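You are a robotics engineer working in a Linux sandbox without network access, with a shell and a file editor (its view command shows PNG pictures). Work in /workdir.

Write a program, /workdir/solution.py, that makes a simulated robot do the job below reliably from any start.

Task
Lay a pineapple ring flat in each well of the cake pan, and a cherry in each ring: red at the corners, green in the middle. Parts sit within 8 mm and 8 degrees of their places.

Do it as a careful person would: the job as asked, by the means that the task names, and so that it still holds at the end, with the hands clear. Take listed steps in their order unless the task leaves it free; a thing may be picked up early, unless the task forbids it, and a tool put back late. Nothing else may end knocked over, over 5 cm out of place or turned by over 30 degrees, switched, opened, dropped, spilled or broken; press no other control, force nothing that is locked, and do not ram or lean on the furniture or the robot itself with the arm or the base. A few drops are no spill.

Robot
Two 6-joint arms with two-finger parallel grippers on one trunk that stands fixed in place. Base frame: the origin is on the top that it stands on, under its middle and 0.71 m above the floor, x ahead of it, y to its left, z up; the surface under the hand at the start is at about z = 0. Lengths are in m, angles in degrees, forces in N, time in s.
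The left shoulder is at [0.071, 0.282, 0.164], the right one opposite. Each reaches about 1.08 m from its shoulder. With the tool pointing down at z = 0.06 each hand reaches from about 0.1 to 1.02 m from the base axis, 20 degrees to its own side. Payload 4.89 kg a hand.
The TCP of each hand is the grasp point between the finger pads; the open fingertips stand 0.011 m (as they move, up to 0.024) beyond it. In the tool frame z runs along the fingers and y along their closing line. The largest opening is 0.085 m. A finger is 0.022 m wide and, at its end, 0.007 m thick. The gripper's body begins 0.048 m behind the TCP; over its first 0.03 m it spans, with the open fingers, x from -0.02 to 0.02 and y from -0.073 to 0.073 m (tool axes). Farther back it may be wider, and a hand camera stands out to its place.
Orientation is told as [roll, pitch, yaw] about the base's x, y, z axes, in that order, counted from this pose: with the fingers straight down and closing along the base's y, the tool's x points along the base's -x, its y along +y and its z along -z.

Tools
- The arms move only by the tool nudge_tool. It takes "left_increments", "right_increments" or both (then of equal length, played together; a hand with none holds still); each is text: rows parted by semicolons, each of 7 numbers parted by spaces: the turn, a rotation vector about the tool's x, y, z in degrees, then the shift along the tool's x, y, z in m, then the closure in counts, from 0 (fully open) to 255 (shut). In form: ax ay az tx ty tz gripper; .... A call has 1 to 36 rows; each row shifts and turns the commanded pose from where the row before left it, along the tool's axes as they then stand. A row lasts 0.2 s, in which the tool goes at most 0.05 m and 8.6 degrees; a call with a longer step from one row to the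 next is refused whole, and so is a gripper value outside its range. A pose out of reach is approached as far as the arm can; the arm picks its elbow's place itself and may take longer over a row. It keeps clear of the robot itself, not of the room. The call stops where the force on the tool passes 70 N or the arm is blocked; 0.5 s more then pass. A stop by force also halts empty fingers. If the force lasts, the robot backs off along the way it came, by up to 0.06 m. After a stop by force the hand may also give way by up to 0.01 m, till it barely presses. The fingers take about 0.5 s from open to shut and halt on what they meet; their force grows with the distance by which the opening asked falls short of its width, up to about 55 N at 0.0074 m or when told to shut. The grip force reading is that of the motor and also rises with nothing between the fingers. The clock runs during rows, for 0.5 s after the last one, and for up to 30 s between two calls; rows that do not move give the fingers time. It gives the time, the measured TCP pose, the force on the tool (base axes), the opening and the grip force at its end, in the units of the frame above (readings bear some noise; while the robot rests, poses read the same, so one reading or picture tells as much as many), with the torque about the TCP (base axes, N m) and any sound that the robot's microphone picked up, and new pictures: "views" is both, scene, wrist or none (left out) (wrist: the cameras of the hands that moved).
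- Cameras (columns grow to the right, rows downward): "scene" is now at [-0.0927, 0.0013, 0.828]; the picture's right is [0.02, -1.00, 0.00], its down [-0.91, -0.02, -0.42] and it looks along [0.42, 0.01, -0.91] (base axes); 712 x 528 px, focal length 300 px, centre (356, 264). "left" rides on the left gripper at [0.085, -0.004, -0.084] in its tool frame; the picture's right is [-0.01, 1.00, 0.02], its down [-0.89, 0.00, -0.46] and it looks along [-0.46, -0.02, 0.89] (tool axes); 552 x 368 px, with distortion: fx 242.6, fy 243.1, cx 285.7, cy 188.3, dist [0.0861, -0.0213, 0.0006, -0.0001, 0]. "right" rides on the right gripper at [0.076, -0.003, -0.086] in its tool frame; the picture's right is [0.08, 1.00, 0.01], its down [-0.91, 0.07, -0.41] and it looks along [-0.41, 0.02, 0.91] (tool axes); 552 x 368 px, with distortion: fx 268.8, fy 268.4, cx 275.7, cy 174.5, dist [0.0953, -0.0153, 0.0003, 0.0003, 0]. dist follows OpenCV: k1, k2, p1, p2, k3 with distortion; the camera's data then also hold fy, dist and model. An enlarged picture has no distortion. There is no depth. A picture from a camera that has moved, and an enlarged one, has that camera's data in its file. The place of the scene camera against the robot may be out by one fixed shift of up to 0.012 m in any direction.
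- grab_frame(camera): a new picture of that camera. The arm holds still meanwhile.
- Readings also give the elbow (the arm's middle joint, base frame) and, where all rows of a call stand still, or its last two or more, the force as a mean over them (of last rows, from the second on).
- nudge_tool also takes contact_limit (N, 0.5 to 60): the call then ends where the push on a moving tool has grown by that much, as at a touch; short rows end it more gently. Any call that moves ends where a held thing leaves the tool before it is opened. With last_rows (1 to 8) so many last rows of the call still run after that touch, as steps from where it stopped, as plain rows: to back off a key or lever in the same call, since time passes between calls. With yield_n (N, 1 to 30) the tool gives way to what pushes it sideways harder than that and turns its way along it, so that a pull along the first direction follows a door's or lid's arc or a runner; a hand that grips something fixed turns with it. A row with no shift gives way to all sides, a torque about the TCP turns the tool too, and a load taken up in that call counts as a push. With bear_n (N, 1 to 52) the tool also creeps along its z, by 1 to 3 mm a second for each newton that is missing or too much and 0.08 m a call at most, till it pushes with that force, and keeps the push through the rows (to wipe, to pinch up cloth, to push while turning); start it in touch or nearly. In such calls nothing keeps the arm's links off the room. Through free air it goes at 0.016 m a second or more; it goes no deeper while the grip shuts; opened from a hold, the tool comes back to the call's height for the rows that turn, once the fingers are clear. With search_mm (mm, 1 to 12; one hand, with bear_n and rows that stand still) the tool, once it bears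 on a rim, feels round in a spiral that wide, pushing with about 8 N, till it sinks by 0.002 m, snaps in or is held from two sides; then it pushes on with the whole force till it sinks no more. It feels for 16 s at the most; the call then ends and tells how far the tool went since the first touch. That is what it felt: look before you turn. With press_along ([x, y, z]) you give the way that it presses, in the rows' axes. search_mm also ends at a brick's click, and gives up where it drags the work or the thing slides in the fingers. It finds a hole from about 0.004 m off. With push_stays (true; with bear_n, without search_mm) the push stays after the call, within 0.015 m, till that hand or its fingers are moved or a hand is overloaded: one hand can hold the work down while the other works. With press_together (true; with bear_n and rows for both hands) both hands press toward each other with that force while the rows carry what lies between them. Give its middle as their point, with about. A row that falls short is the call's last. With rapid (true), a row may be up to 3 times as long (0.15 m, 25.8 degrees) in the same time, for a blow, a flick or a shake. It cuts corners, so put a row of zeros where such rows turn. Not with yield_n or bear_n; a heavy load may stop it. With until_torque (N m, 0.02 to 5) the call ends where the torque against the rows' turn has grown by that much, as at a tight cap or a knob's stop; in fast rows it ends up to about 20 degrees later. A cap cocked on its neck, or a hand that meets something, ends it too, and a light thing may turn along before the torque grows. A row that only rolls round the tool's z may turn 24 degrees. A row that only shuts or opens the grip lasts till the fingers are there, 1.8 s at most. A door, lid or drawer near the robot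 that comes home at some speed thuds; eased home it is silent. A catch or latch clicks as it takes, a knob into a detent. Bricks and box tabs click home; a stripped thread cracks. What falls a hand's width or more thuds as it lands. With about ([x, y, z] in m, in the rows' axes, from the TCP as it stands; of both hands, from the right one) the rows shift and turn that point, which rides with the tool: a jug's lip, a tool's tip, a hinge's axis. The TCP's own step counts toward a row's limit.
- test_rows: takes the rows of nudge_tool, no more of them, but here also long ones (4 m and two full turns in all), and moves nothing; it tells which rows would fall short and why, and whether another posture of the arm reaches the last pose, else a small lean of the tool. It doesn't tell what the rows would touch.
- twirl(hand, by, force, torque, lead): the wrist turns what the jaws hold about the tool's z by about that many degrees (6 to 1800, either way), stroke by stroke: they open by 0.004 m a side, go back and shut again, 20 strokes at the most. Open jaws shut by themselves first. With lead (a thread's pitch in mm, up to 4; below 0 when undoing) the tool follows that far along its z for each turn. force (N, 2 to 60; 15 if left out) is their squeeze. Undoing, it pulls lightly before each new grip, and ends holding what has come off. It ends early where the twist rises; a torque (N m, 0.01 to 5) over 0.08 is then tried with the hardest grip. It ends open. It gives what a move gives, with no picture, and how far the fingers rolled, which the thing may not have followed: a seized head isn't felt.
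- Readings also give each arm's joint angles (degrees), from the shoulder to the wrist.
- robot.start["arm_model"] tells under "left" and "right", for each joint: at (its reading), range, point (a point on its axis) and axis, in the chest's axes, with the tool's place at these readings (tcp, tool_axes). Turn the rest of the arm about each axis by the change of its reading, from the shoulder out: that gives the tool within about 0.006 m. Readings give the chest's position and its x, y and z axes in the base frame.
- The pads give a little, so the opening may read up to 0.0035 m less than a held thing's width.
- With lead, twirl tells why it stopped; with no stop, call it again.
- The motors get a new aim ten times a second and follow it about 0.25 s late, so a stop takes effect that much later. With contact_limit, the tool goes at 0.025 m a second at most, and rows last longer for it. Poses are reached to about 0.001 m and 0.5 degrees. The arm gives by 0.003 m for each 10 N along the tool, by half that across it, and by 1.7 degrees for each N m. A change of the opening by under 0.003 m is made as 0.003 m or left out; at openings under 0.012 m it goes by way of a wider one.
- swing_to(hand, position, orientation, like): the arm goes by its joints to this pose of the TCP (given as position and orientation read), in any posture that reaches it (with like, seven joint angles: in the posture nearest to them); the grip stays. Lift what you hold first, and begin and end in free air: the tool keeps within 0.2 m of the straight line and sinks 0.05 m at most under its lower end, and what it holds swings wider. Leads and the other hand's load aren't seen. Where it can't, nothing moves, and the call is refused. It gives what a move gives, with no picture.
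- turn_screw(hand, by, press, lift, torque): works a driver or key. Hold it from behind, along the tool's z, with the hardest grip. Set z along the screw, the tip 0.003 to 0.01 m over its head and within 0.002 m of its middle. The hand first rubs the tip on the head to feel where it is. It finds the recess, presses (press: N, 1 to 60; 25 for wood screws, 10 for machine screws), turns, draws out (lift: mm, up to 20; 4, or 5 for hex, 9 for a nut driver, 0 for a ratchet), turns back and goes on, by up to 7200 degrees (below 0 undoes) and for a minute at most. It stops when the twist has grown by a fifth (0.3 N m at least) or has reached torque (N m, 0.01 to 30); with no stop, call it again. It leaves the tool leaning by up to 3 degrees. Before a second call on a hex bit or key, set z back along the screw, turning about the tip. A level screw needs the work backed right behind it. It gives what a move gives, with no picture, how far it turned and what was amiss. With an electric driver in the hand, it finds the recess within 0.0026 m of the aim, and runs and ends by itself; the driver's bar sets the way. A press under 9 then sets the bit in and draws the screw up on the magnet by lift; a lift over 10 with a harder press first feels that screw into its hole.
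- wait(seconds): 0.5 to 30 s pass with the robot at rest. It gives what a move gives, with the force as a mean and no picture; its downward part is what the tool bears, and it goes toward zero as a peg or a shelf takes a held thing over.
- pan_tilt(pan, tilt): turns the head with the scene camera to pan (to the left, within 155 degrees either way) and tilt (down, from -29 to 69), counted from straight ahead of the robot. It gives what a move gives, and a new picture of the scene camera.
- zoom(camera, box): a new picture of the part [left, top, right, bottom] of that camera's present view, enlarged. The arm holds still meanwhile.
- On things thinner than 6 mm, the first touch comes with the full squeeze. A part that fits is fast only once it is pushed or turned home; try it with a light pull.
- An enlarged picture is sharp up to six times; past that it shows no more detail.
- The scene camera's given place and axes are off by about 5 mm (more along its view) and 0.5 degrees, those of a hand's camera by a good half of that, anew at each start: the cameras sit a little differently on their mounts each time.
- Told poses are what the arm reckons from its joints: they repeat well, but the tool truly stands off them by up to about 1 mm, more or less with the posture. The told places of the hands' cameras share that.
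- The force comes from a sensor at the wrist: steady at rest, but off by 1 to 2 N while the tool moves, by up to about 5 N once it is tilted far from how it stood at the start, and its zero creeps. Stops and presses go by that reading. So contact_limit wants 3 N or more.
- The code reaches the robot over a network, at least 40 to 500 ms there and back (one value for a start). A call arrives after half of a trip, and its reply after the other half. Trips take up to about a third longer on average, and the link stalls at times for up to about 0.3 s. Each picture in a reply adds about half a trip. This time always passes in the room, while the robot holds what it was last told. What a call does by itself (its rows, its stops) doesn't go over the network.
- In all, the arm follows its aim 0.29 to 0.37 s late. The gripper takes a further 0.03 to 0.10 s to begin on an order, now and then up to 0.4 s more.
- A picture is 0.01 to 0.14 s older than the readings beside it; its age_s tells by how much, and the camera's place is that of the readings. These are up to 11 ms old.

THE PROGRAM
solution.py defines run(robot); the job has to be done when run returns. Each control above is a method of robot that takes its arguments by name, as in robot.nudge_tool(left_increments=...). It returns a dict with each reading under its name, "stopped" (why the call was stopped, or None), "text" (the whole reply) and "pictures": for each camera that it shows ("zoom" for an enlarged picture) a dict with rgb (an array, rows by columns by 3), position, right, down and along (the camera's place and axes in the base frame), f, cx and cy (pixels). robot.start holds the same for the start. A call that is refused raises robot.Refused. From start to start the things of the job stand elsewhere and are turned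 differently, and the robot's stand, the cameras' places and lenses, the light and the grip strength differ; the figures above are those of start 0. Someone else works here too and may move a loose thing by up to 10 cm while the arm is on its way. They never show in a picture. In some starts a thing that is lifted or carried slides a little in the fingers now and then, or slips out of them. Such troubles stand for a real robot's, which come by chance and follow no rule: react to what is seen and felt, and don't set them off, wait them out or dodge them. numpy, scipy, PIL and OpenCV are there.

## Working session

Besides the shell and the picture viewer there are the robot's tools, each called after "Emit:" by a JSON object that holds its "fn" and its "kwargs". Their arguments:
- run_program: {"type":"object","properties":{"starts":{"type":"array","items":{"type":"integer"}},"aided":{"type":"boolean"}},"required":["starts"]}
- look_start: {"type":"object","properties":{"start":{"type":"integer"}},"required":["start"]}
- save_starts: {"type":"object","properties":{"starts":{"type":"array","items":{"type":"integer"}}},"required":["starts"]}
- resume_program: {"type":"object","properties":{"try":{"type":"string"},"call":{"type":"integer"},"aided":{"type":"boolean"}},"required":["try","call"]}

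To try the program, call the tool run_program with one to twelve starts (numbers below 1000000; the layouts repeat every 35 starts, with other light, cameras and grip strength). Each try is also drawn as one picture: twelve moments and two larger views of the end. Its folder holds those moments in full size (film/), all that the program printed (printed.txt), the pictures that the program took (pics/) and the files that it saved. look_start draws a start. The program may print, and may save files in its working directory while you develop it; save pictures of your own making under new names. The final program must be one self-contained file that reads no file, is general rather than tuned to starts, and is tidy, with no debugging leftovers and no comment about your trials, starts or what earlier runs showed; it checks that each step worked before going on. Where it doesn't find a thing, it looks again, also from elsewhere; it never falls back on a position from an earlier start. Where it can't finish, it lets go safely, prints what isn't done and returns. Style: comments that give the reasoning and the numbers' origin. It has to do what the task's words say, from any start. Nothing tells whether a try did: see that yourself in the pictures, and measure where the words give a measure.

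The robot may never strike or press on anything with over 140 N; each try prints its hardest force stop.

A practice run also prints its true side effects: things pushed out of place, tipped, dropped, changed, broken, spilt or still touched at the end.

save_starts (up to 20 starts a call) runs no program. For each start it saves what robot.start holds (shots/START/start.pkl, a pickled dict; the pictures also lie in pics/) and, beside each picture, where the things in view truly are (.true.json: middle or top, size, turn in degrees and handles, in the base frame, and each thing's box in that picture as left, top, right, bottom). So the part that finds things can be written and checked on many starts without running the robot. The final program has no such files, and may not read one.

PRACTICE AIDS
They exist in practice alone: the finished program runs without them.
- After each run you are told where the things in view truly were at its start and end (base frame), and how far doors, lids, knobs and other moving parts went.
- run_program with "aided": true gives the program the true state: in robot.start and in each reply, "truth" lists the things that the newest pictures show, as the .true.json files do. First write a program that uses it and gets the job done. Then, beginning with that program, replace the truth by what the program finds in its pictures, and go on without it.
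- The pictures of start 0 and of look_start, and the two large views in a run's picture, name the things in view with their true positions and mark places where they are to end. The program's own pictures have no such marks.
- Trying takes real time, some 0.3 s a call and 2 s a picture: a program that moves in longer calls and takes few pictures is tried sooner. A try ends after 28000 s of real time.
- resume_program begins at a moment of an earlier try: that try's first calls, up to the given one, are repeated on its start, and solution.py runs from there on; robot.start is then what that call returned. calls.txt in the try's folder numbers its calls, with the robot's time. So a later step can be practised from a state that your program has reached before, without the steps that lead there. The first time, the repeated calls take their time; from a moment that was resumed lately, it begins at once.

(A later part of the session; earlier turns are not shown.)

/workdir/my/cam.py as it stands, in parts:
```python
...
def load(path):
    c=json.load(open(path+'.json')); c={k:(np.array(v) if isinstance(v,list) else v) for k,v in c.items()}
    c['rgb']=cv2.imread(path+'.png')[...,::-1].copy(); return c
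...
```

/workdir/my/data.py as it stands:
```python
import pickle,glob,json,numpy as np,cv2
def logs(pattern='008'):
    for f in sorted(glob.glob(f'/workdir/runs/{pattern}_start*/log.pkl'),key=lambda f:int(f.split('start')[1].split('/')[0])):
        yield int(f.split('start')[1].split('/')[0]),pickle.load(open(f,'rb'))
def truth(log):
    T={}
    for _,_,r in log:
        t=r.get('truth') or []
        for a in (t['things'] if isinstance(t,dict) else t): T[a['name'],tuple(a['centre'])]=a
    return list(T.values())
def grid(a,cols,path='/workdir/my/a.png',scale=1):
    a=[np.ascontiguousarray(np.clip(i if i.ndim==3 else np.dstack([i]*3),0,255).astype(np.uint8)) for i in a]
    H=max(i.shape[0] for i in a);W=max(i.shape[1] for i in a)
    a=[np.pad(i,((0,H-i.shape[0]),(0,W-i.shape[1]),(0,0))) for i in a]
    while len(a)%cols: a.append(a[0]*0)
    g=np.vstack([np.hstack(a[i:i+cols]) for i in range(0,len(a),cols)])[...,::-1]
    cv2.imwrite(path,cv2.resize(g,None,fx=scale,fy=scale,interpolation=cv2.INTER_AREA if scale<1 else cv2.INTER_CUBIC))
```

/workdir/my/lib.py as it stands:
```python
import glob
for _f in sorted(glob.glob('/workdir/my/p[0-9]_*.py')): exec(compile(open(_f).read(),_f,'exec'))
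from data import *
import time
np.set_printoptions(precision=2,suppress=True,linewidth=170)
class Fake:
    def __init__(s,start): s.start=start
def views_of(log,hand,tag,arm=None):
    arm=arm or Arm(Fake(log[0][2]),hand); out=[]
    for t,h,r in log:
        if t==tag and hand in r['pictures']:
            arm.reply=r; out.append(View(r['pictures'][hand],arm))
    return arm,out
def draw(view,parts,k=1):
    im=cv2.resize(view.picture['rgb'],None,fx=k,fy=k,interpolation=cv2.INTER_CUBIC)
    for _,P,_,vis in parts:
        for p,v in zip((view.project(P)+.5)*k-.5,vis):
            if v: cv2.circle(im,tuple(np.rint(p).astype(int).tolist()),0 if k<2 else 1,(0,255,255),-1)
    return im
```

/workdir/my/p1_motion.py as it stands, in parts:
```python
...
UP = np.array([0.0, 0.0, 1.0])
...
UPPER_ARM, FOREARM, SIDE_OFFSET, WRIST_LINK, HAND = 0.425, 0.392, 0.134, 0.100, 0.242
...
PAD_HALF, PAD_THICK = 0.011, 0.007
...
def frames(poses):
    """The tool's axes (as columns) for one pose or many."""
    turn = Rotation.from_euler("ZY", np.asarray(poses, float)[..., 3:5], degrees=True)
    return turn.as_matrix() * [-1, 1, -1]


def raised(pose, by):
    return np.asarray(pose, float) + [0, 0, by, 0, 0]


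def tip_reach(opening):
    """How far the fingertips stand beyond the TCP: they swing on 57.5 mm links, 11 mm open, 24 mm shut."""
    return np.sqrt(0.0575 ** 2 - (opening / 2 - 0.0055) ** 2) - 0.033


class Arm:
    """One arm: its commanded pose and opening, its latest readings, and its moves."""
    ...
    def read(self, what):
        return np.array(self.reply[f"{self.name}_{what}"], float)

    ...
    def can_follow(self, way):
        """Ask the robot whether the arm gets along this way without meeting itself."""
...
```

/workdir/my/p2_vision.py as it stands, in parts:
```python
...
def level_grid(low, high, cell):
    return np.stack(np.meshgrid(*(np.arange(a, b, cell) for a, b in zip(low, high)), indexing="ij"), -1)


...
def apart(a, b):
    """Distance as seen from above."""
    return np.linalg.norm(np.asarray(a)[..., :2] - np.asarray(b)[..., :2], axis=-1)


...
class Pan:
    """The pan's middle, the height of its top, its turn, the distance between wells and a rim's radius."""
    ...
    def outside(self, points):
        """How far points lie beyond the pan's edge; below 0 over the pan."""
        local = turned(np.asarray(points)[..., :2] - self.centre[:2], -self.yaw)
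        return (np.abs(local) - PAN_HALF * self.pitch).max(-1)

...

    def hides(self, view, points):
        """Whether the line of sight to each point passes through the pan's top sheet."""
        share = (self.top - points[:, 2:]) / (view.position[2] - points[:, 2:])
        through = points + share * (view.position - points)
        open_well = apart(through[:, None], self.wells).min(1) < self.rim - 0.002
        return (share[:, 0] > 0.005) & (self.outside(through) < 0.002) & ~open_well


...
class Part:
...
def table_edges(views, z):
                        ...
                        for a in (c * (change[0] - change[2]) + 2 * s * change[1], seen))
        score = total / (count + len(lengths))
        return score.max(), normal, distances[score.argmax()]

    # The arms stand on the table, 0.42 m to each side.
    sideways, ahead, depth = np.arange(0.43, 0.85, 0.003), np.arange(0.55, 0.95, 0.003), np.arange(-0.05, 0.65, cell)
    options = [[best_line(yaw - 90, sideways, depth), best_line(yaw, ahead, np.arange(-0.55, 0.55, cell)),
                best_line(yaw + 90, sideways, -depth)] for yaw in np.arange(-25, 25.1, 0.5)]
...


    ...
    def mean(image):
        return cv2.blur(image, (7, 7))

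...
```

```bash
cd /workdir/my; cat > p3_plan.py <<'EOF'


# ------------------------------------------------------------------------------------------- planning

# Balls that cover a hand, as (x, y, z, radius) in the tool's axes: fingers, knuckles, camera, then
# the gripper's body up to the wrist.
HAND_BALLS = np.array([(0, -0.035, -0.015, 0.018), (0, 0.035, -0.015, 0.018), (0, -0.05, -0.06, 0.024),
                       (0, 0.05, -0.06, 0.024), (0.082, 0, -0.095, 0.03), (0, 0, -0.1, 0.042),
                       (0, 0, -0.15, 0.042), (0, 0, -0.2, 0.042), (0, 0, -0.27, 0.05)])
RADII = np.r_[HAND_BALLS[:, 3], 0.05, 0.045, 0.06, 0.06]  # with both ends of the wrist's and the elbow's barrel
HOVER = 0.06  # lifts a part from a tray to about 3 cm over the pan: clear of it, and no long way to fall


def shortfall(clearance, wanted):
    """A cost: 0 with the wanted clearance, 1 at a touch, and more beyond."""
    return np.maximum(1 - clearance / wanted, 0) ** 2


def posture(arm, poses):
    """For each pose: the middles of the balls that cover the arm, its heading, its shoulder and its stretch."""
    axes = frames(poses)
    hand = poses[:, None, :3] + HAND_BALLS[:, :3] @ axes.transpose(0, 2, 1)
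    centre = poses[:, :3] - HAND * axes[..., 2] - arm.base
    swing = np.arcsin(SIDE_OFFSET / np.maximum(apart(centre, UP), SIDE_OFFSET))
    heading = np.arctan2(centre[:, 1], centre[:, 0]) + arm.side * swing
    ahead = np.c_[np.cos(heading), np.sin(heading), 0 * heading]
    inward = arm.side * np.cross(ahead, UP)
    link = arm.side * np.cross(inward, axes[..., 2])
    wrist = centre - WRIST_LINK * link / np.linalg.norm(link, axis=1, keepdims=True)
    reach = (wrist * ahead).sum(1)
    stretch = np.hypot(reach, wrist[:, 2])
    bend = (UPPER_ARM ** 2 + stretch ** 2 - FOREARM ** 2) / (2 * UPPER_ARM * stretch)
    rise = (np.arctan2(wrist[:, 2], reach) + np.arccos(np.clip(bend, -1, 1)))[:, None]
    elbow = UPPER_ARM * (np.cos(rise) * ahead + np.sin(rise) * UP)
    joints = np.stack([wrist, wrist - 0.147 * inward, elbow + 0.027 * inward, elbow + 0.147 * inward], 1)
    return np.concatenate([hand, arm.base + joints], 1), np.degrees(heading), arm.base + 0.138 * inward, stretch


def pad_point(part, lean):
    """Where the part's middle lies in the hand: just above the fingertips, as both kinds have round sides.

    A leaning pad takes it nearer to its low corner, so that this corner stays off the tray.
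    """
    aside = -0.006 * np.minimum(np.asarray(lean) / 20, 1)
    return np.stack([aside, 0 * aside, 0 * aside + tip_reach(2 * part.radius) - 0.0025], -1)


def pose_for(place, in_hand, attitude):
    """The pose with this yaw and lean that brings a point of the hand to a place."""
    attitude = np.asarray(attitude, float)
    pose = np.concatenate([np.zeros((*attitude.shape[:-1], 3)), attitude], -1)
    pose[..., :3] = place - (frames(pose) @ in_hand[..., None])[..., 0]
    return pose


class Room:
    """What the arms have to keep off: the walls round the table, the things on it, and the robot itself."""

    CELL, LOW, HIGH = 0.01, (-0.3, -1.0), (1.2, 1.0)

    def __init__(self, arms, edges, tall):
        self.arms, self.edges = arms, edges
        self.spots = level_grid(self.LOW, self.HIGH, self.CELL)
        # Tops are seldom matched, so what shows above 5 cm is taken as a jar of 13 cm, and what shows
        # above a jar as high as the leaflet, 30 cm. Two pictures must agree, as single ones have specks.
        self.taken = {}
        for seen_above, height in ((0.05, 0.13), (0.145, 0.3)):
            marks = [self.marked(points[points[:, 2] >= seen_above]) for points in tall]
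            witnesses = sum(ndimage.maximum_filter(mark, 3).astype(int) for mark in marks)
            self.taken[height] = np.any(marks, 0) & (witnesses >= 2)
        self.to_things, self.to_work = {}, None

    def marked(self, points):
        edges = [np.r_[line, line[-1] + self.CELL] - self.CELL / 2 for line in (self.spots[:, 0, 0], self.spots[0, :, 1])]
        return np.histogram2d(points[:, 0], points[:, 1], edges)[0] >= 2

    def note_work(self, pan, parts):
        """Nothing tall stands on the pan or among the parts; nearer than 0.2 m only the robot itself was seen."""
        work = pan.outside(self.spots) < 0.015
        for part in parts:
            work |= apart(self.spots, part.place) < part.radius + 0.03
        self.to_work = ndimage.distance_transform_edt(~work) * self.CELL
        for height, taken in self.taken.items():
            taken = taken & ~work & (self.spots[..., 0] > 0.2)
            taken[-1, -1] = True
            self.to_things[height] = (ndimage.distance_transform_edt(~taken) - 0.5) * self.CELL

    def cost(self, arm, poses):
        """How crowded the arm is in each pose: under about 1 it has room, from about 10 on it touches."""
        balls, heading, shoulder, stretch = posture(arm, poses)
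        other = self.arms[arm is self.arms[0]]
        other_balls, _, other_shoulder, _ = posture(other, other.pose[None])
        hand, size, z = balls[:, :len(HAND_BALLS)], HAND_BALLS[:, 3], balls[..., 2]

        # The distances that the robot keeps from its shoulders, feet and head post, as test_rows tells them.
        own = [np.linalg.norm(hand - joint[:, None], axis=2) - 0.116 for joint in (shoulder, other_shoulder)]
        own += [np.hypot(apart(hand, foot), np.maximum(hand[..., 2] - 0.2, 0)) - 0.083 for foot in (arm.base, other.base)]
        own.append(apart(hand, UP) - 0.06)
        cost = 10 * shortfall((np.array(own) - size).min((0, 2)), 0.015)
        cost += 10 * shortfall(np.minimum(stretch - 0.15, 0.8 - stretch), 0.015)
        cost += 10 * shortfall(170 - np.abs(poses[:, 3] - heading), 20)
        between = np.linalg.norm(balls[:, :, None] - other_balls, axis=3) - RADII[:, None] - RADII
        cost += 10 * shortfall(between.min((1, 2)), 0.06)

        # Walls stand right at the table's right and back edge; at its left there is only a counter.
        for (normal, distance), height in zip(self.edges, (np.inf, np.inf, 0.25)):
            clearance = np.maximum(distance - balls[..., :2] @ normal, z - height) - RADII
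            cost += 10 * shortfall(clearance.min(1), 0.04)

        cells = np.moveaxis((balls[..., :2] - self.LOW) / self.CELL, -1, 0)
        unknown = ndimage.map_coordinates(self.to_work, cells, order=1, mode="nearest")
        for height, to_things in self.to_things.items():
            aside = ndimage.map_coordinates(to_things, cells, order=1, mode="nearest")
            cost += 10 * shortfall((np.hypot(aside, np.maximum(z - height, 0)) - RADII).min(1), 0.04)
            # Glass may have been missed, so the hand's low parts had better stay over the work.
            cost += 5 * (unknown * (z - RADII < height)).max(1) * (1 if height < 0.2 else 0.3)
        return cost

    def ways(self, arm, start, goal):
        """Ways from one pose to another, the freest, lowest and shortest first, each with its cost."""
        ways = []
        detours = ((0, 0), (0.07, 0), (0.14, 0), (-0.07, 0), (0, 0.07), (0, -0.07))
        for level, detour, turn in itertools.product((0, 0.18, 0.35), detours, (0.5, 0, 1)):
            up, over = (raised(pose, max(level - pose[2], 0)) for pose in (start, goal))
            middle = np.r_[(up[:3] + over[:3]) / 2 + (*detour, 0), up[3:] + turn * (over[3:] - up[3:])]
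            ways.append([start, up, middle, over, goal])
        ways = np.array(ways)
        legs = np.diff(ways, axis=1)
        samples = ways[:, :-1, None] + legs[:, :, None] * np.linspace(0, 1, 8)[1:, None]
        crowding = self.cost(arm, samples.reshape(-1, 5)).reshape(len(ways), -1)
        length = np.maximum(np.linalg.norm(legs[..., :3], axis=2), np.linalg.norm(legs[..., 3:], axis=2) / 1000).sum(1)
        cost = crowding.max(1) + crowding.mean(1) + 4 * length
        return [(ways[k, 1:], crowding[k].max()) for k in np.argsort(cost, kind="stable")]

    def free_way(self, arm, start, goal, before=(), after=()):
        """The best way that the robot confirms, when it comes between the given poses; or None."""
        ways = self.ways(arm, start, goal)
        bearable = [way for way, crowding in ways if crowding < max(6, ways[0][1] + 1)]
        # Neighbours in the ranking fail alike, so the trials are spread over it.
        for rank in (0, 1, 3, 7, 15, 30):
            if rank < len(bearable) and arm.can_follow([*before, *bearable[rank], *after]):
                return bearable[rank]
        return None


def finger_room(poses, opening, others, pan):
    """For each pose, the gap between the fingertips and the nearest other part or the pan."""
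    tip = tip_reach(opening)
    # A finger is about 4 mm thicker 15 mm above its tip.
    corners = np.array([(x, side * (opening / 2 + y), tip - up) for x in (-PAD_HALF, 0, PAD_HALF) for side in (-1, 1)
                        for y, up in ((0, 0), (PAD_THICK, 0), (PAD_THICK + 0.004, 0.015))])
    points = poses[:, None, :3] + corners @ frames(poses).transpose(0, 2, 1)
    gaps = [np.maximum(apart(points, part.place) - part.radius, points[..., 2] - part.top) for part in others]
    return np.min(gaps + [pan.gap(points)], axis=(0, 2))
EOF
python3 - <<'EOF'
s=open('p2_vision.py').read()
s=s.replace('''    def hides(self, view, points):''','''    def gap(self, points):
        """About how far points are from the pan's metal. A well narrows by 0.3 mm for each mm of depth."""
        depth = self.top - points[..., 2]
        in_well = self.rim - 0.3 * depth - apart(points[..., None, :], self.wells).min(-1)
        return np.max([-depth, self.outside(points), in_well], 0)

    def hides(self, view, points):''')
s=s.replace('''    return [(normal, distance, score) for score, normal, distance in max(options, key=lambda o: sum(line[0] for line in o))]''','''    return [line[1:] for line in max(options, key=lambda lines: sum(line[0] for line in lines))]''')
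open('p2_vision.py','w').write(s)
EOF
cat > t8.py <<'EOF'
from lib import *
import re
st=pickle.load(open('/workdir/shots/0/start.pkl','rb'))
arms=[Arm(Fake(st),h) for h in ('left','right')]
room=Room(arms,[(np.array([0,-1.]),2),(np.array([1.,0]),2),(np.array([0,1.]),2)],[np.zeros((1,3))]); room.note_work(Pan([.3,0,.03,0,1,.04]),[])
for tag,a,b,yaw,lean,txt in pickle.load(open('/workdir/runs/007_start0/reach.pkl','rb')):
    m=re.search(r'short by ([\d.]+) m',txt); short=float(m.group(1)) if m else 0
    arm=arms[txt.startswith('right')]
    for x in arms: x.pose=np.array([.46,.22*x.side,.55,0,0])
    L=np.linalg.norm(b-a); t=np.linspace(0,1,200); P=np.c_[a+(b-a)*t[:,None],0*t+yaw,0*t+lean]
    c=room.cost(arm,P); pred=(1-t[np.argmax(c>10)])*L if (c>10).any() else 0
    if abs(pred-short)>.012: print(tag,txt[:5],a,b,yaw,lean,'true %.3f pred %.3f'%(short,pred),re.sub(r'.*\(row','',txt)[:45])
EOF
python3 t8.py | cut -c1-170
```

```text
own left  [0.42 0.42 0.07] [0.12 0.42 0.07] 0 0 true 0.141 pred 0.185  3: the arm would meet the robot's body; shor
own left  [0.42 0.42 0.13] [0.12 0.42 0.13] 0 0 true 0.143 pred 0.172  3: the arm would meet the robot's body; shor
own left  [0.42 0.42 0.22] [0.12 0.42 0.22] 0 0 true 0.144 pred 0.131  3: the arm would meet the robot's body; shor
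own left  [0.42 0.42 0.33] [0.12 0.42 0.33] 0 0 true 0.128 pred 0.000  3: the arm would meet the robot's body; shor
own left  [0.42 0.42 0.07] [0.12 0.42 0.07] 90 0 true 0.141 pred 0.164  3: the arm would meet the robot's body; shor
own left  [0.42 0.42 0.13] [0.12 0.42 0.13] 90 0 true 0.143 pred 0.158  3: the arm would meet the robot's body; shor
own left  [0.42 0.42 0.22] [0.12 0.42 0.22] 90 0 true 0.144 pred 0.130  3: the arm would meet the robot's body; shor
own left  [0.42 0.42 0.33] [0.12 0.42 0.33] 90 0 true 0.128 pred 0.000  3: the arm would meet the robot's body; shor
own left  [0.42 0.42 0.07] [0.12 0.42 0.07] -90 0 true 0.141 pred 0.157  3: the arm would meet the robot's body; shor
own left  [0.42 0.42 0.13] [0.12 0.42 0.13] -90 0 true 0.143 pred 0.158  3: the arm would meet the robot's body; shor
own left  [0.42 0.42 0.22] [0.12 0.42 0.22] -90 0 true 0.144 pred 0.130  3: the arm would meet the robot's body; shor
own left  [0.42 0.42 0.33] [0.12 0.42 0.33] -90 0 true 0.128 pred 0.075  3: the arm would meet the robot's body; shor
own left  [0.42 0.42 0.02] [0.12 0.42 0.02] -150 0 true 0.246 pred 0.300  3: joint 6 at its end (1 is at the shoulder)
own left  [0.42 0.42 0.07] [0.12 0.42 0.07] -150 0 true 0.246 pred 0.300  3: joint 6 at its end (1 is at the shoulder)
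own left  [0.42 0.42 0.13] [0.12 0.42 0.13] -150 0 true 0.246 pred 0.300  3: joint 6 at its end (1 is at the shoulder)
own left  [0.42 0.42 0.22] [0.12 0.42 0.22] -150 0 true 0.246 pred 0.300  3: joint 6 at its end (1 is at the shoulder)
own left  [0.42 0.42 0.33] [0.12 0.42 0.33] -150 0 true 0.246 pred 0.300  3: joint 6 at its end (1 is at the shoulder)
own left  [0.42 0.42 0.02] [0.12 0.42 0.02] 0 15 true 0.119 pred 0.142  3: the arm would meet the robot's body; shor
own left  [0.42 0.42 0.07] [0.12 0.42 0.07] 0 15 true 0.099 pred 0.145  3: the arm would meet the robot's body; shor
own left  [0.42 0.42 0.13] [0.12 0.42 0.13] 0 15 true 0.104 pred 0.121  3: the arm would meet the robot's body; shor
own left  [0.42 0.42 0.22] [0.12 0.42 0.22] 0 15 true 0.086 pred 0.103  3: the arm would meet the robot's body; shor
own left  [0.42 0.42 0.33] [0.12 0.42 0.33] 0 15 true 0.059 pred 0.000  3: the arm would meet the robot's body; shor
own left  [0.42 0.42 0.02] [0.12 0.42 0.02] 35 15 true 0.141 pred 0.178  3: the arm would meet the robot's body; shor
own left  [0.42 0.42 0.07] [0.12 0.42 0.07] 35 15 true 0.138 pred 0.179  3: the arm would meet the robot's body; shor
own left  [0.42 0.42 0.13] [0.12 0.42 0.13] 35 15 true 0.101 pred 0.160  3: the arm would meet the robot's body; shor
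own left  [0.42 0.42 0.22] [0.12 0.42 0.22] 35 15 true 0.090 pred 0.107  3: the arm would meet the robot's body; shor
own left  [0.42 0.42 0.33] [0.12 0.42 0.33] 35 15 true 0.052 pred 0.000  3: the arm would meet the robot's body; shor
own left  [0.42 0.42 0.07] [0.12 0.42 0.07] -35 15 true 0.106 pred 0.127  3: the arm would meet the robot's body; shor
own left  [0.42 0.42 0.13] [0.12 0.42 0.13] -35 15 true 0.111 pred 0.130  3: the arm would meet the robot's body; shor
own left  [0.42 0.42 0.22] [0.12 0.42 0.22] -35 15 true 0.074 pred 0.096  3: the arm would meet the robot's body; shor
own left  [0.42 0.42 0.33] [0.12 0.42 0.33] -35 15 true 0.056 pred 0.000  3: the arm would meet the robot's body; shor
own left  [0.42 0.42 0.02] [0.12 0.42 0.02] 70 15 true 0.155 pred 0.184  3: the arm would meet the robot's body; shor
own left  [0.42 0.42 0.07] [0.12 0.42 0.07] 70 15 true 0.153 pred 0.185  3: the arm would meet the robot's body; shor
own left  [0.42 0.42 0.13] [0.12 0.42 0.13] 70 15 true 0.125 pred 0.169  3: the arm would meet the robot's body; shor
own left  [0.42 0.42 0.22] [0.12 0.42 0.22] 70 15 true 0.108 pred 0.134  3: the arm would meet the robot's body; shor
own left  [0.42 0.42 0.33] [0.12 0.42 0.33] 70 15 true 0.038 pred 0.000  3: the arm can't take that pose from this po
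own left  [0.42 0.42 0.13] [0.12 0.42 0.13] -70 15 true 0.106 pred 0.131  3: the arm would meet the robot's body; shor
own left  [0.42 0.42 0.33] [0.12 0.42 0.33] -70 15 true 0.061 pred 0.000  3: the arm would meet the robot's body; shor
own left  [0.42 0.42 0.02] [0.12 0.42 0.02] 0 30 true 0.062 pred 0.106  3: the arm would meet the robot's body; shor
own left  [0.42 0.42 0.07] [0.12 0.42 0.07] 0 30 true 0.067 pred 0.103  3: the arm would meet the robot's body; shor
own left  [0.42 0.42 0.13] [0.12 0.42 0.13] 0 30 true 0.080 pred 0.098  3: the arm would meet the robot's body; shor
own left  [0.42 0.42 0.22] [0.12 0.42 0.22] 0 30 true 0.055 pred 0.081  3: the arm would meet the robot's body; shor
own left  [0.42 0.42 0.02] [0.12 0.42 0.02] 35 30 true 0.106 pred 0.151  3: the arm would meet the robot's body; shor
own left  [0.42 0.42 0.07] [0.12 0.42 0.07] 35 30 true 0.103 pred 0.149  3: the arm would meet the robot's body; shor
own left  [0.42 0.42 0.13] [0.12 0.42 0.13] 35 30 true 0.092 pred 0.122  3: the arm would meet the robot's body; shor
own left  [0.42 0.42 0.22] [0.12 0.42 0.22] 35 30 true 0.079 pred 0.099  3: the arm would meet the robot's body; shor
own left  [0.42 0.42 0.07] [0.12 0.42 0.07] -35 30 true 0.066 pred 0.090  3: the arm would meet the robot's body; shor
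own left  [0.42 0.42 0.13] [0.12 0.42 0.13] -35 30 true 0.075 pred 0.096  3: the arm would meet the robot's body; shor
own left  [0.42 0.42 0.02] [0.12 0.42 0.02] 70 30 true 0.143 pred 0.178  3: the arm would meet the robot's body; shor
own left  [0.42 0.42 0.07] [0.12 0.42 0.07] 70 30 true 0.141 pred 0.176  3: the arm would meet the robot's body; shor
own left  [0.42 0.42 0.13] [0.12 0.42 0.13] 70 30 true 0.134 pred 0.158  3: the arm would meet the robot's body; shor
own left  [0.42 0.42 0.22] [0.12 0.42 0.22] 70 30 true 0.113 pred 0.142  3: the arm would meet the robot's body; shor
own left  [0.42 0.42 0.02] [0.12 0.42 0.02] 0 45 true 0.033 pred 0.068  3: the arm would meet the robot's body; shor
own left  [0.42 0.42 0.07] [0.12 0.42 0.07] 0 45 true 0.045 pred 0.066  3: the arm would meet the robot's body; shor
own left  [0.42 0.42 0.13] [0.12 0.42 0.13] 0 45 true 0.063 pred 0.084  3: the arm would meet the robot's body; shor
own left  [0.42 0.42 0.22] [0.12 0.42 0.22] 0 45 true 0.034 pred 0.066  3: the arm would meet the robot's body; shor
own left  [0.42 0.42 0.02] [0.12 0.42 0.02] 35 45 true 0.066 pred 0.118  3: the arm would meet the robot's body; shor
own left  [0.42 0.42 0.07] [0.12 0.42 0.07] 35 45 true 0.079 pred 0.115  3: the arm would meet the robot's body; shor
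own left  [0.42 0.42 0.13] [0.12 0.42 0.13] 35 45 true 0.090 pred 0.109  3: the arm would meet the robot's body; shor
own left  [0.42 0.42 0.22] [0.12 0.42 0.22] 35 45 true 0.072 pred 0.093  3: the arm would meet the robot's body; shor
own left  [0.42 0.42 0.13] [0.12 0.42 0.13] -35 45 true 0.059 pred 0.072  3: the arm would meet the robot's body; shor
own left  [0.42 0.42 0.22] [0.12 0.42 0.22] -35 45 true 0.054 pred 0.041  3: the arm would meet the robot's body; shor
own left  [0.42 0.42 0.02] [0.12 0.42 0.02] 70 45 true 0.122 pred 0.163  3: the arm would meet the robot's body; shor
own left  [0.42 0.42 0.07] [0.12 0.42 0.07] 70 45 true 0.119 pred 0.160  3: the arm would meet the robot's body; shor
own left  [0.42 0.42 0.13] [0.12 0.42 0.13] 70 45 true 0.142 pred 0.163  3: the arm would meet the robot's body; shor
own left  [0.42 0.42 0.22] [0.12 0.42 0.22] 70 45 true 0.114 pred 0.148  3: the arm would meet the robot's body; shor
own left  [0.42 0.42 0.07] [0.12 0.42 0.07] -70 45 true 0.094 pred 0.068  3: the arm would meet the robot's body; shor
own left  [0.42 0.42 0.13] [0.12 0.42 0.13] -70 45 true 0.080 pred 0.068  3: the arm would meet the robot's body; shor
own left  [0.42 0.42 0.02] [0.12 0.42 0.02] -150 -20 true 0.263 pred 0.300  3: joint 6 at its end (1 is at the shoulder)
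own left  [0.42 0.42 0.07] [0.12 0.42 0.07] -150 -20 true 0.263 pred 0.300  3: joint 6 at its end (1 is at the shoulder)
own left  [0.42 0.42 0.13] [0.12 0.42 0.13] -150 -20 true 0.263 pred 0.300  3: joint 6 at its end (1 is at the shoulder)
own left  [0.42 0.42 0.22] [0.12 0.42 0.22] -150 -20 true 0.263 pred 0.300  3: joint 6 at its end (1 is at the shoulder)
own left  [0.42 0.42 0.33] [0.12 0.42 0.33] -150 -20 true 0.263 pred 0.300  3: joint 6 at its end (1 is at the shoulder)
cross every [0.36 0.08 0.03] [0.   0.08 0.03] -90 0 true 0.000 pred 0.074 every row is in reach
cross left  [0.36 0.08 0.03] [0.   0.08 0.03] 0 0 true 0.056 pred 0.123  3: the arm would meet the robot's body; shor
cross left  [0.36 0.08 0.03] [0.   0.08 0.03] 0 20 true 0.056 pred 0.085  3: the arm would meet the robot's body; shor
cross every [0.36 0.08 0.12] [0.   0.08 0.12] -90 0 true 0.000 pred 0.074 every row is in reach
cross left  [0.36 0.08 0.12] [0.   0.08 0.12] 0 0 true 0.017 pred 0.123  3: the arm would meet the robot's body; shor
cross every [0.36 0.08 0.12] [0.   0.08 0.12] 0 20 true 0.000 pred 0.085 every row is in reach
cross left  [0.36 0.   0.03] [0.   0.   0.03] -90 0 true 0.111 pred 0.134  3: the arm would meet the robot's body; shor
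cross left  [0.36 0.   0.03] [0.   0.   0.03] 0 0 true 0.110 pred 0.172  3: the arm would meet the robot's body; shor
cross left  [0.36 0.   0.03] [0.   0.   0.03] 0 20 true 0.065 pred 0.134  3: the arm would meet the robot's body; shor
cross left  [0.36 0.   0.12] [0.   0.   0.12] -90 0 true 0.080 pred 0.134  3: the arm would meet the robot's body; shor
cross left  [0.36 0.   0.12] [0.   0.   0.12] 0 0 true 0.087 pred 0.172  3: the arm would meet the robot's body; shor
cross left  [0.36 0.   0.12] [0.   0.   0.12] 0 20 true 0.042 pred 0.134  3: the arm would meet the robot's body; shor
cross left  [ 0.36 -0.08  0.03] [ 0.   -0.08  0.03] -90 0 true 0.038 pred 0.089  3: the arm would meet the robot's body; shor
cross left  [ 0.36 -0.08  0.03] [ 0.   -0.08  0.03] 0 0 true 0.056 pred 0.123  3: the arm would meet the robot's body; shor
cross left  [ 0.36 -0.08  0.03] [ 0.   -0.08  0.03] 0 20 true 0.055 pred 0.085  3: the arm would meet the robot's body; shor
cross left  [ 0.36 -0.08  0.12] [ 0.   -0.08  0.12] -90 0 true 0.010 pred 0.089  3: the arm would meet the robot's body; shor
cross left  [ 0.36 -0.08  0.12] [ 0.   -0.08  0.12] 0 0 true 0.017 pred 0.123  3: the arm would meet the robot's body; shor
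cross every [ 0.36 -0.08  0.12] [ 0.   -0.08  0.12] 0 20 true 0.000 pred 0.085 every row is in reach
cross left  [ 0.36 -0.16  0.03] [ 0.   -0.16  0.03] 0 0 true 0.146 pred 0.183  3: the arm would meet the other arm; short b
cross left  [ 0.36 -0.16  0.03] [ 0.   -0.16  0.03] 0 20 true 0.113 pred 0.157  3: the arm would meet the other arm; short b
cross left  [ 0.36 -0.16  0.12] [ 0.   -0.16  0.12] 0 20 true 0.156 pred 0.136  3: the arm would meet the other arm; short b
cross left  [ 0.36 -0.24  0.03] [ 0.   -0.24  0.03] -90 0 true 0.225 pred 0.194  3: the arm would meet the other arm; short b
cross left  [ 0.36 -0.24  0.12] [ 0.   -0.24  0.12] -90 0 true 0.243 pred 0.219  3: the arm would meet the other arm; short b
cross left  [ 0.36 -0.32  0.03] [ 0.   -0.32  0.03] -90 0 true 0.036 pred 0.197  1: the arm would meet the other arm; short b
cross left  [ 0.36 -0.32  0.03] [ 0.   -0.32  0.03] 0 0 true 0.036 pred 0.253  1: the arm would meet the other arm; short b
cross left  [ 0.36 -0.32  0.03] [ 0.   -0.32  0.03] 0 20 true 0.036 pred 0.221  1: the arm would meet the other arm; short b
cross left  [ 0.36 -0.32  0.12] [ 0.   -0.32  0.12] -90 0 true 0.036 pred 0.221  1: the arm would meet the other arm; short b
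cross left  [ 0.36 -0.32  0.12] [ 0.   -0.32  0.12] 0 0 true 0.036 pred 0.251  1: the arm would meet the other arm; short b
cross left  [ 0.36 -0.32  0.12] [ 0.   -0.32  0.12] 0 20 true 0.036 pred 0.203  1: the arm would meet the other arm; short b
cross left  [ 0.36 -0.4   0.03] [ 0.   -0.4   0.03] -90 0 true 0.137 pred 0.213  1: the arm would meet the other arm; short b
cross left  [ 0.36 -0.4   0.03] [ 0.   -0.4   0.03] 0 0 true 0.137 pred 0.253  1: the arm would meet the other arm; short b
cross left  [ 0.36 -0.4   0.03] [ 0.   -0.4   0.03] 0 20 true 0.137 pred 0.360  1: the arm would meet the other arm; short b
cross left  [ 0.36 -0.4   0.12] [ 0.   -0.4   0.12] -90 0 true 0.137 pred 0.213  1: the arm would meet the other arm; short b
cross left  [ 0.36 -0.4   0.12] [ 0.   -0.4   0.12] 0 0 true 0.137 pred 0.251  1: the arm would meet the other arm; short b
cross left  [ 0.36 -0.4   0.12] [ 0.   -0.4   0.12] 0 20 true 0.137 pred 0.360  1: the arm would meet the other arm; short b
```

```bash
cd /workdir/my; cat > t8.py <<'EOF'
from lib import *
import re
from scipy.optimize import differential_evolution
st=pickle.load(open('/workdir/shots/0/start.pkl','rb'))
arms=[Arm(Fake(st),h) for h in ('left','right')]
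for x in arms: x.pose=np.array([.46,.22*x.side,.55,0,0])
F=[];Y=[];Ls=[];meta=[];S=[]
t=np.linspace(0,1,100)
for tag,a,b,yaw,lean,txt in pickle.load(open('/workdir/runs/007_start0/reach.pkl','rb')):
    if 'joint 6' in txt or 'other arm' in txt: continue
    m=re.search(r'short by ([\d.]+) m',txt); short=float(m.group(1)) if m else 0
    arm=arms[0]; P=np.c_[a+(b-a)*t[:,None],0*t+yaw,0*t+lean]
    balls,heading,sh,stretch=posture(arm,P); hand=balls[:,:9]
    ed=balls[:,-1]-sh; ed/=np.linalg.norm(ed,axis=1,keepdims=True)
    rel=hand-sh[:,None]; al=np.maximum((rel*ed[:,None]).sum(2),0)
    up=np.linalg.norm(rel-al[...,None]*ed[:,None],axis=2)
    F.append(np.array([up,np.hypot(apart(hand,arm.base),np.maximum(hand[...,2]-arm.base[2],0)),apart(hand,UP)])); S.append(stretch)
    Y.append(short);Ls.append(np.linalg.norm(b-a));meta.append((tag,a[1],a[2],yaw,lean))
F=np.array(F);Y=np.array(Y);Ls=np.array(Ls);S=np.array(S)
def pred(p):
    size=np.r_[p[4],p[4],p[5],p[5],p[6],.042,.042,p[7],p[8]]
    c=np.minimum((F-p[:3,None,None]-size).min((1,3)),S-p[3])<0
    return np.where(c.any(1),(1-t[c.argmax(1)])*Ls,0)
r=differential_evolution(lambda p:np.abs(pred(p)-Y).mean(),[(.06,.13),(.04,.1),(.0,.07),(.1,.2),(-.03,.03),(-.03,.04),(-.04,.04),(.02,.06),(.02,.07)],seed=1,maxiter=40,popsize=8,polish=False)
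print(r.x.round(3).tolist(),r.fun); e=pred(r.x)-Y
print([(m[1:],round(float(x),3)) for m,x in zip([(m[0],float(m[1]),float(m[2]),m[3],m[4]) for m in meta],e) if abs(x)>.02])
EOF
python3 t8.py
```

```text
[0.093, 0.1, 0.011, 0.156, 0.021, 0.025, 0.009, 0.048, 0.061] 0.011122275385433278
[((0.42, 0.22, 0, 0), -0.029), ((0.42, 0.33, 0, 0), -0.128), ((0.42, 0.22, 90, 0), -0.035), ((0.42, 0.33, 90, 0), -0.128), ((0.42, 0.22, -90, 0), -0.035), ((0.42, 0.33, -90, 0), -0.128), ((0.42, 0.33, 0, 15), -0.059), ((0.42, 0.33, 35, 15), -0.052), ((0.42, 0.33, -35, 15), -0.056), ((0.42, 0.33, 70, 15), -0.038), ((0.42, 0.33, -70, 15), -0.061), ((0.08, 0.025, 0, 0), -0.038), ((0.08, 0.025, 0, 20), -0.056), ((0.0, 0.025, -90, 0), -0.027), ((-0.08, 0.025, 0, 0), -0.038), ((-0.08, 0.025, 0, 20), -0.055)]
```

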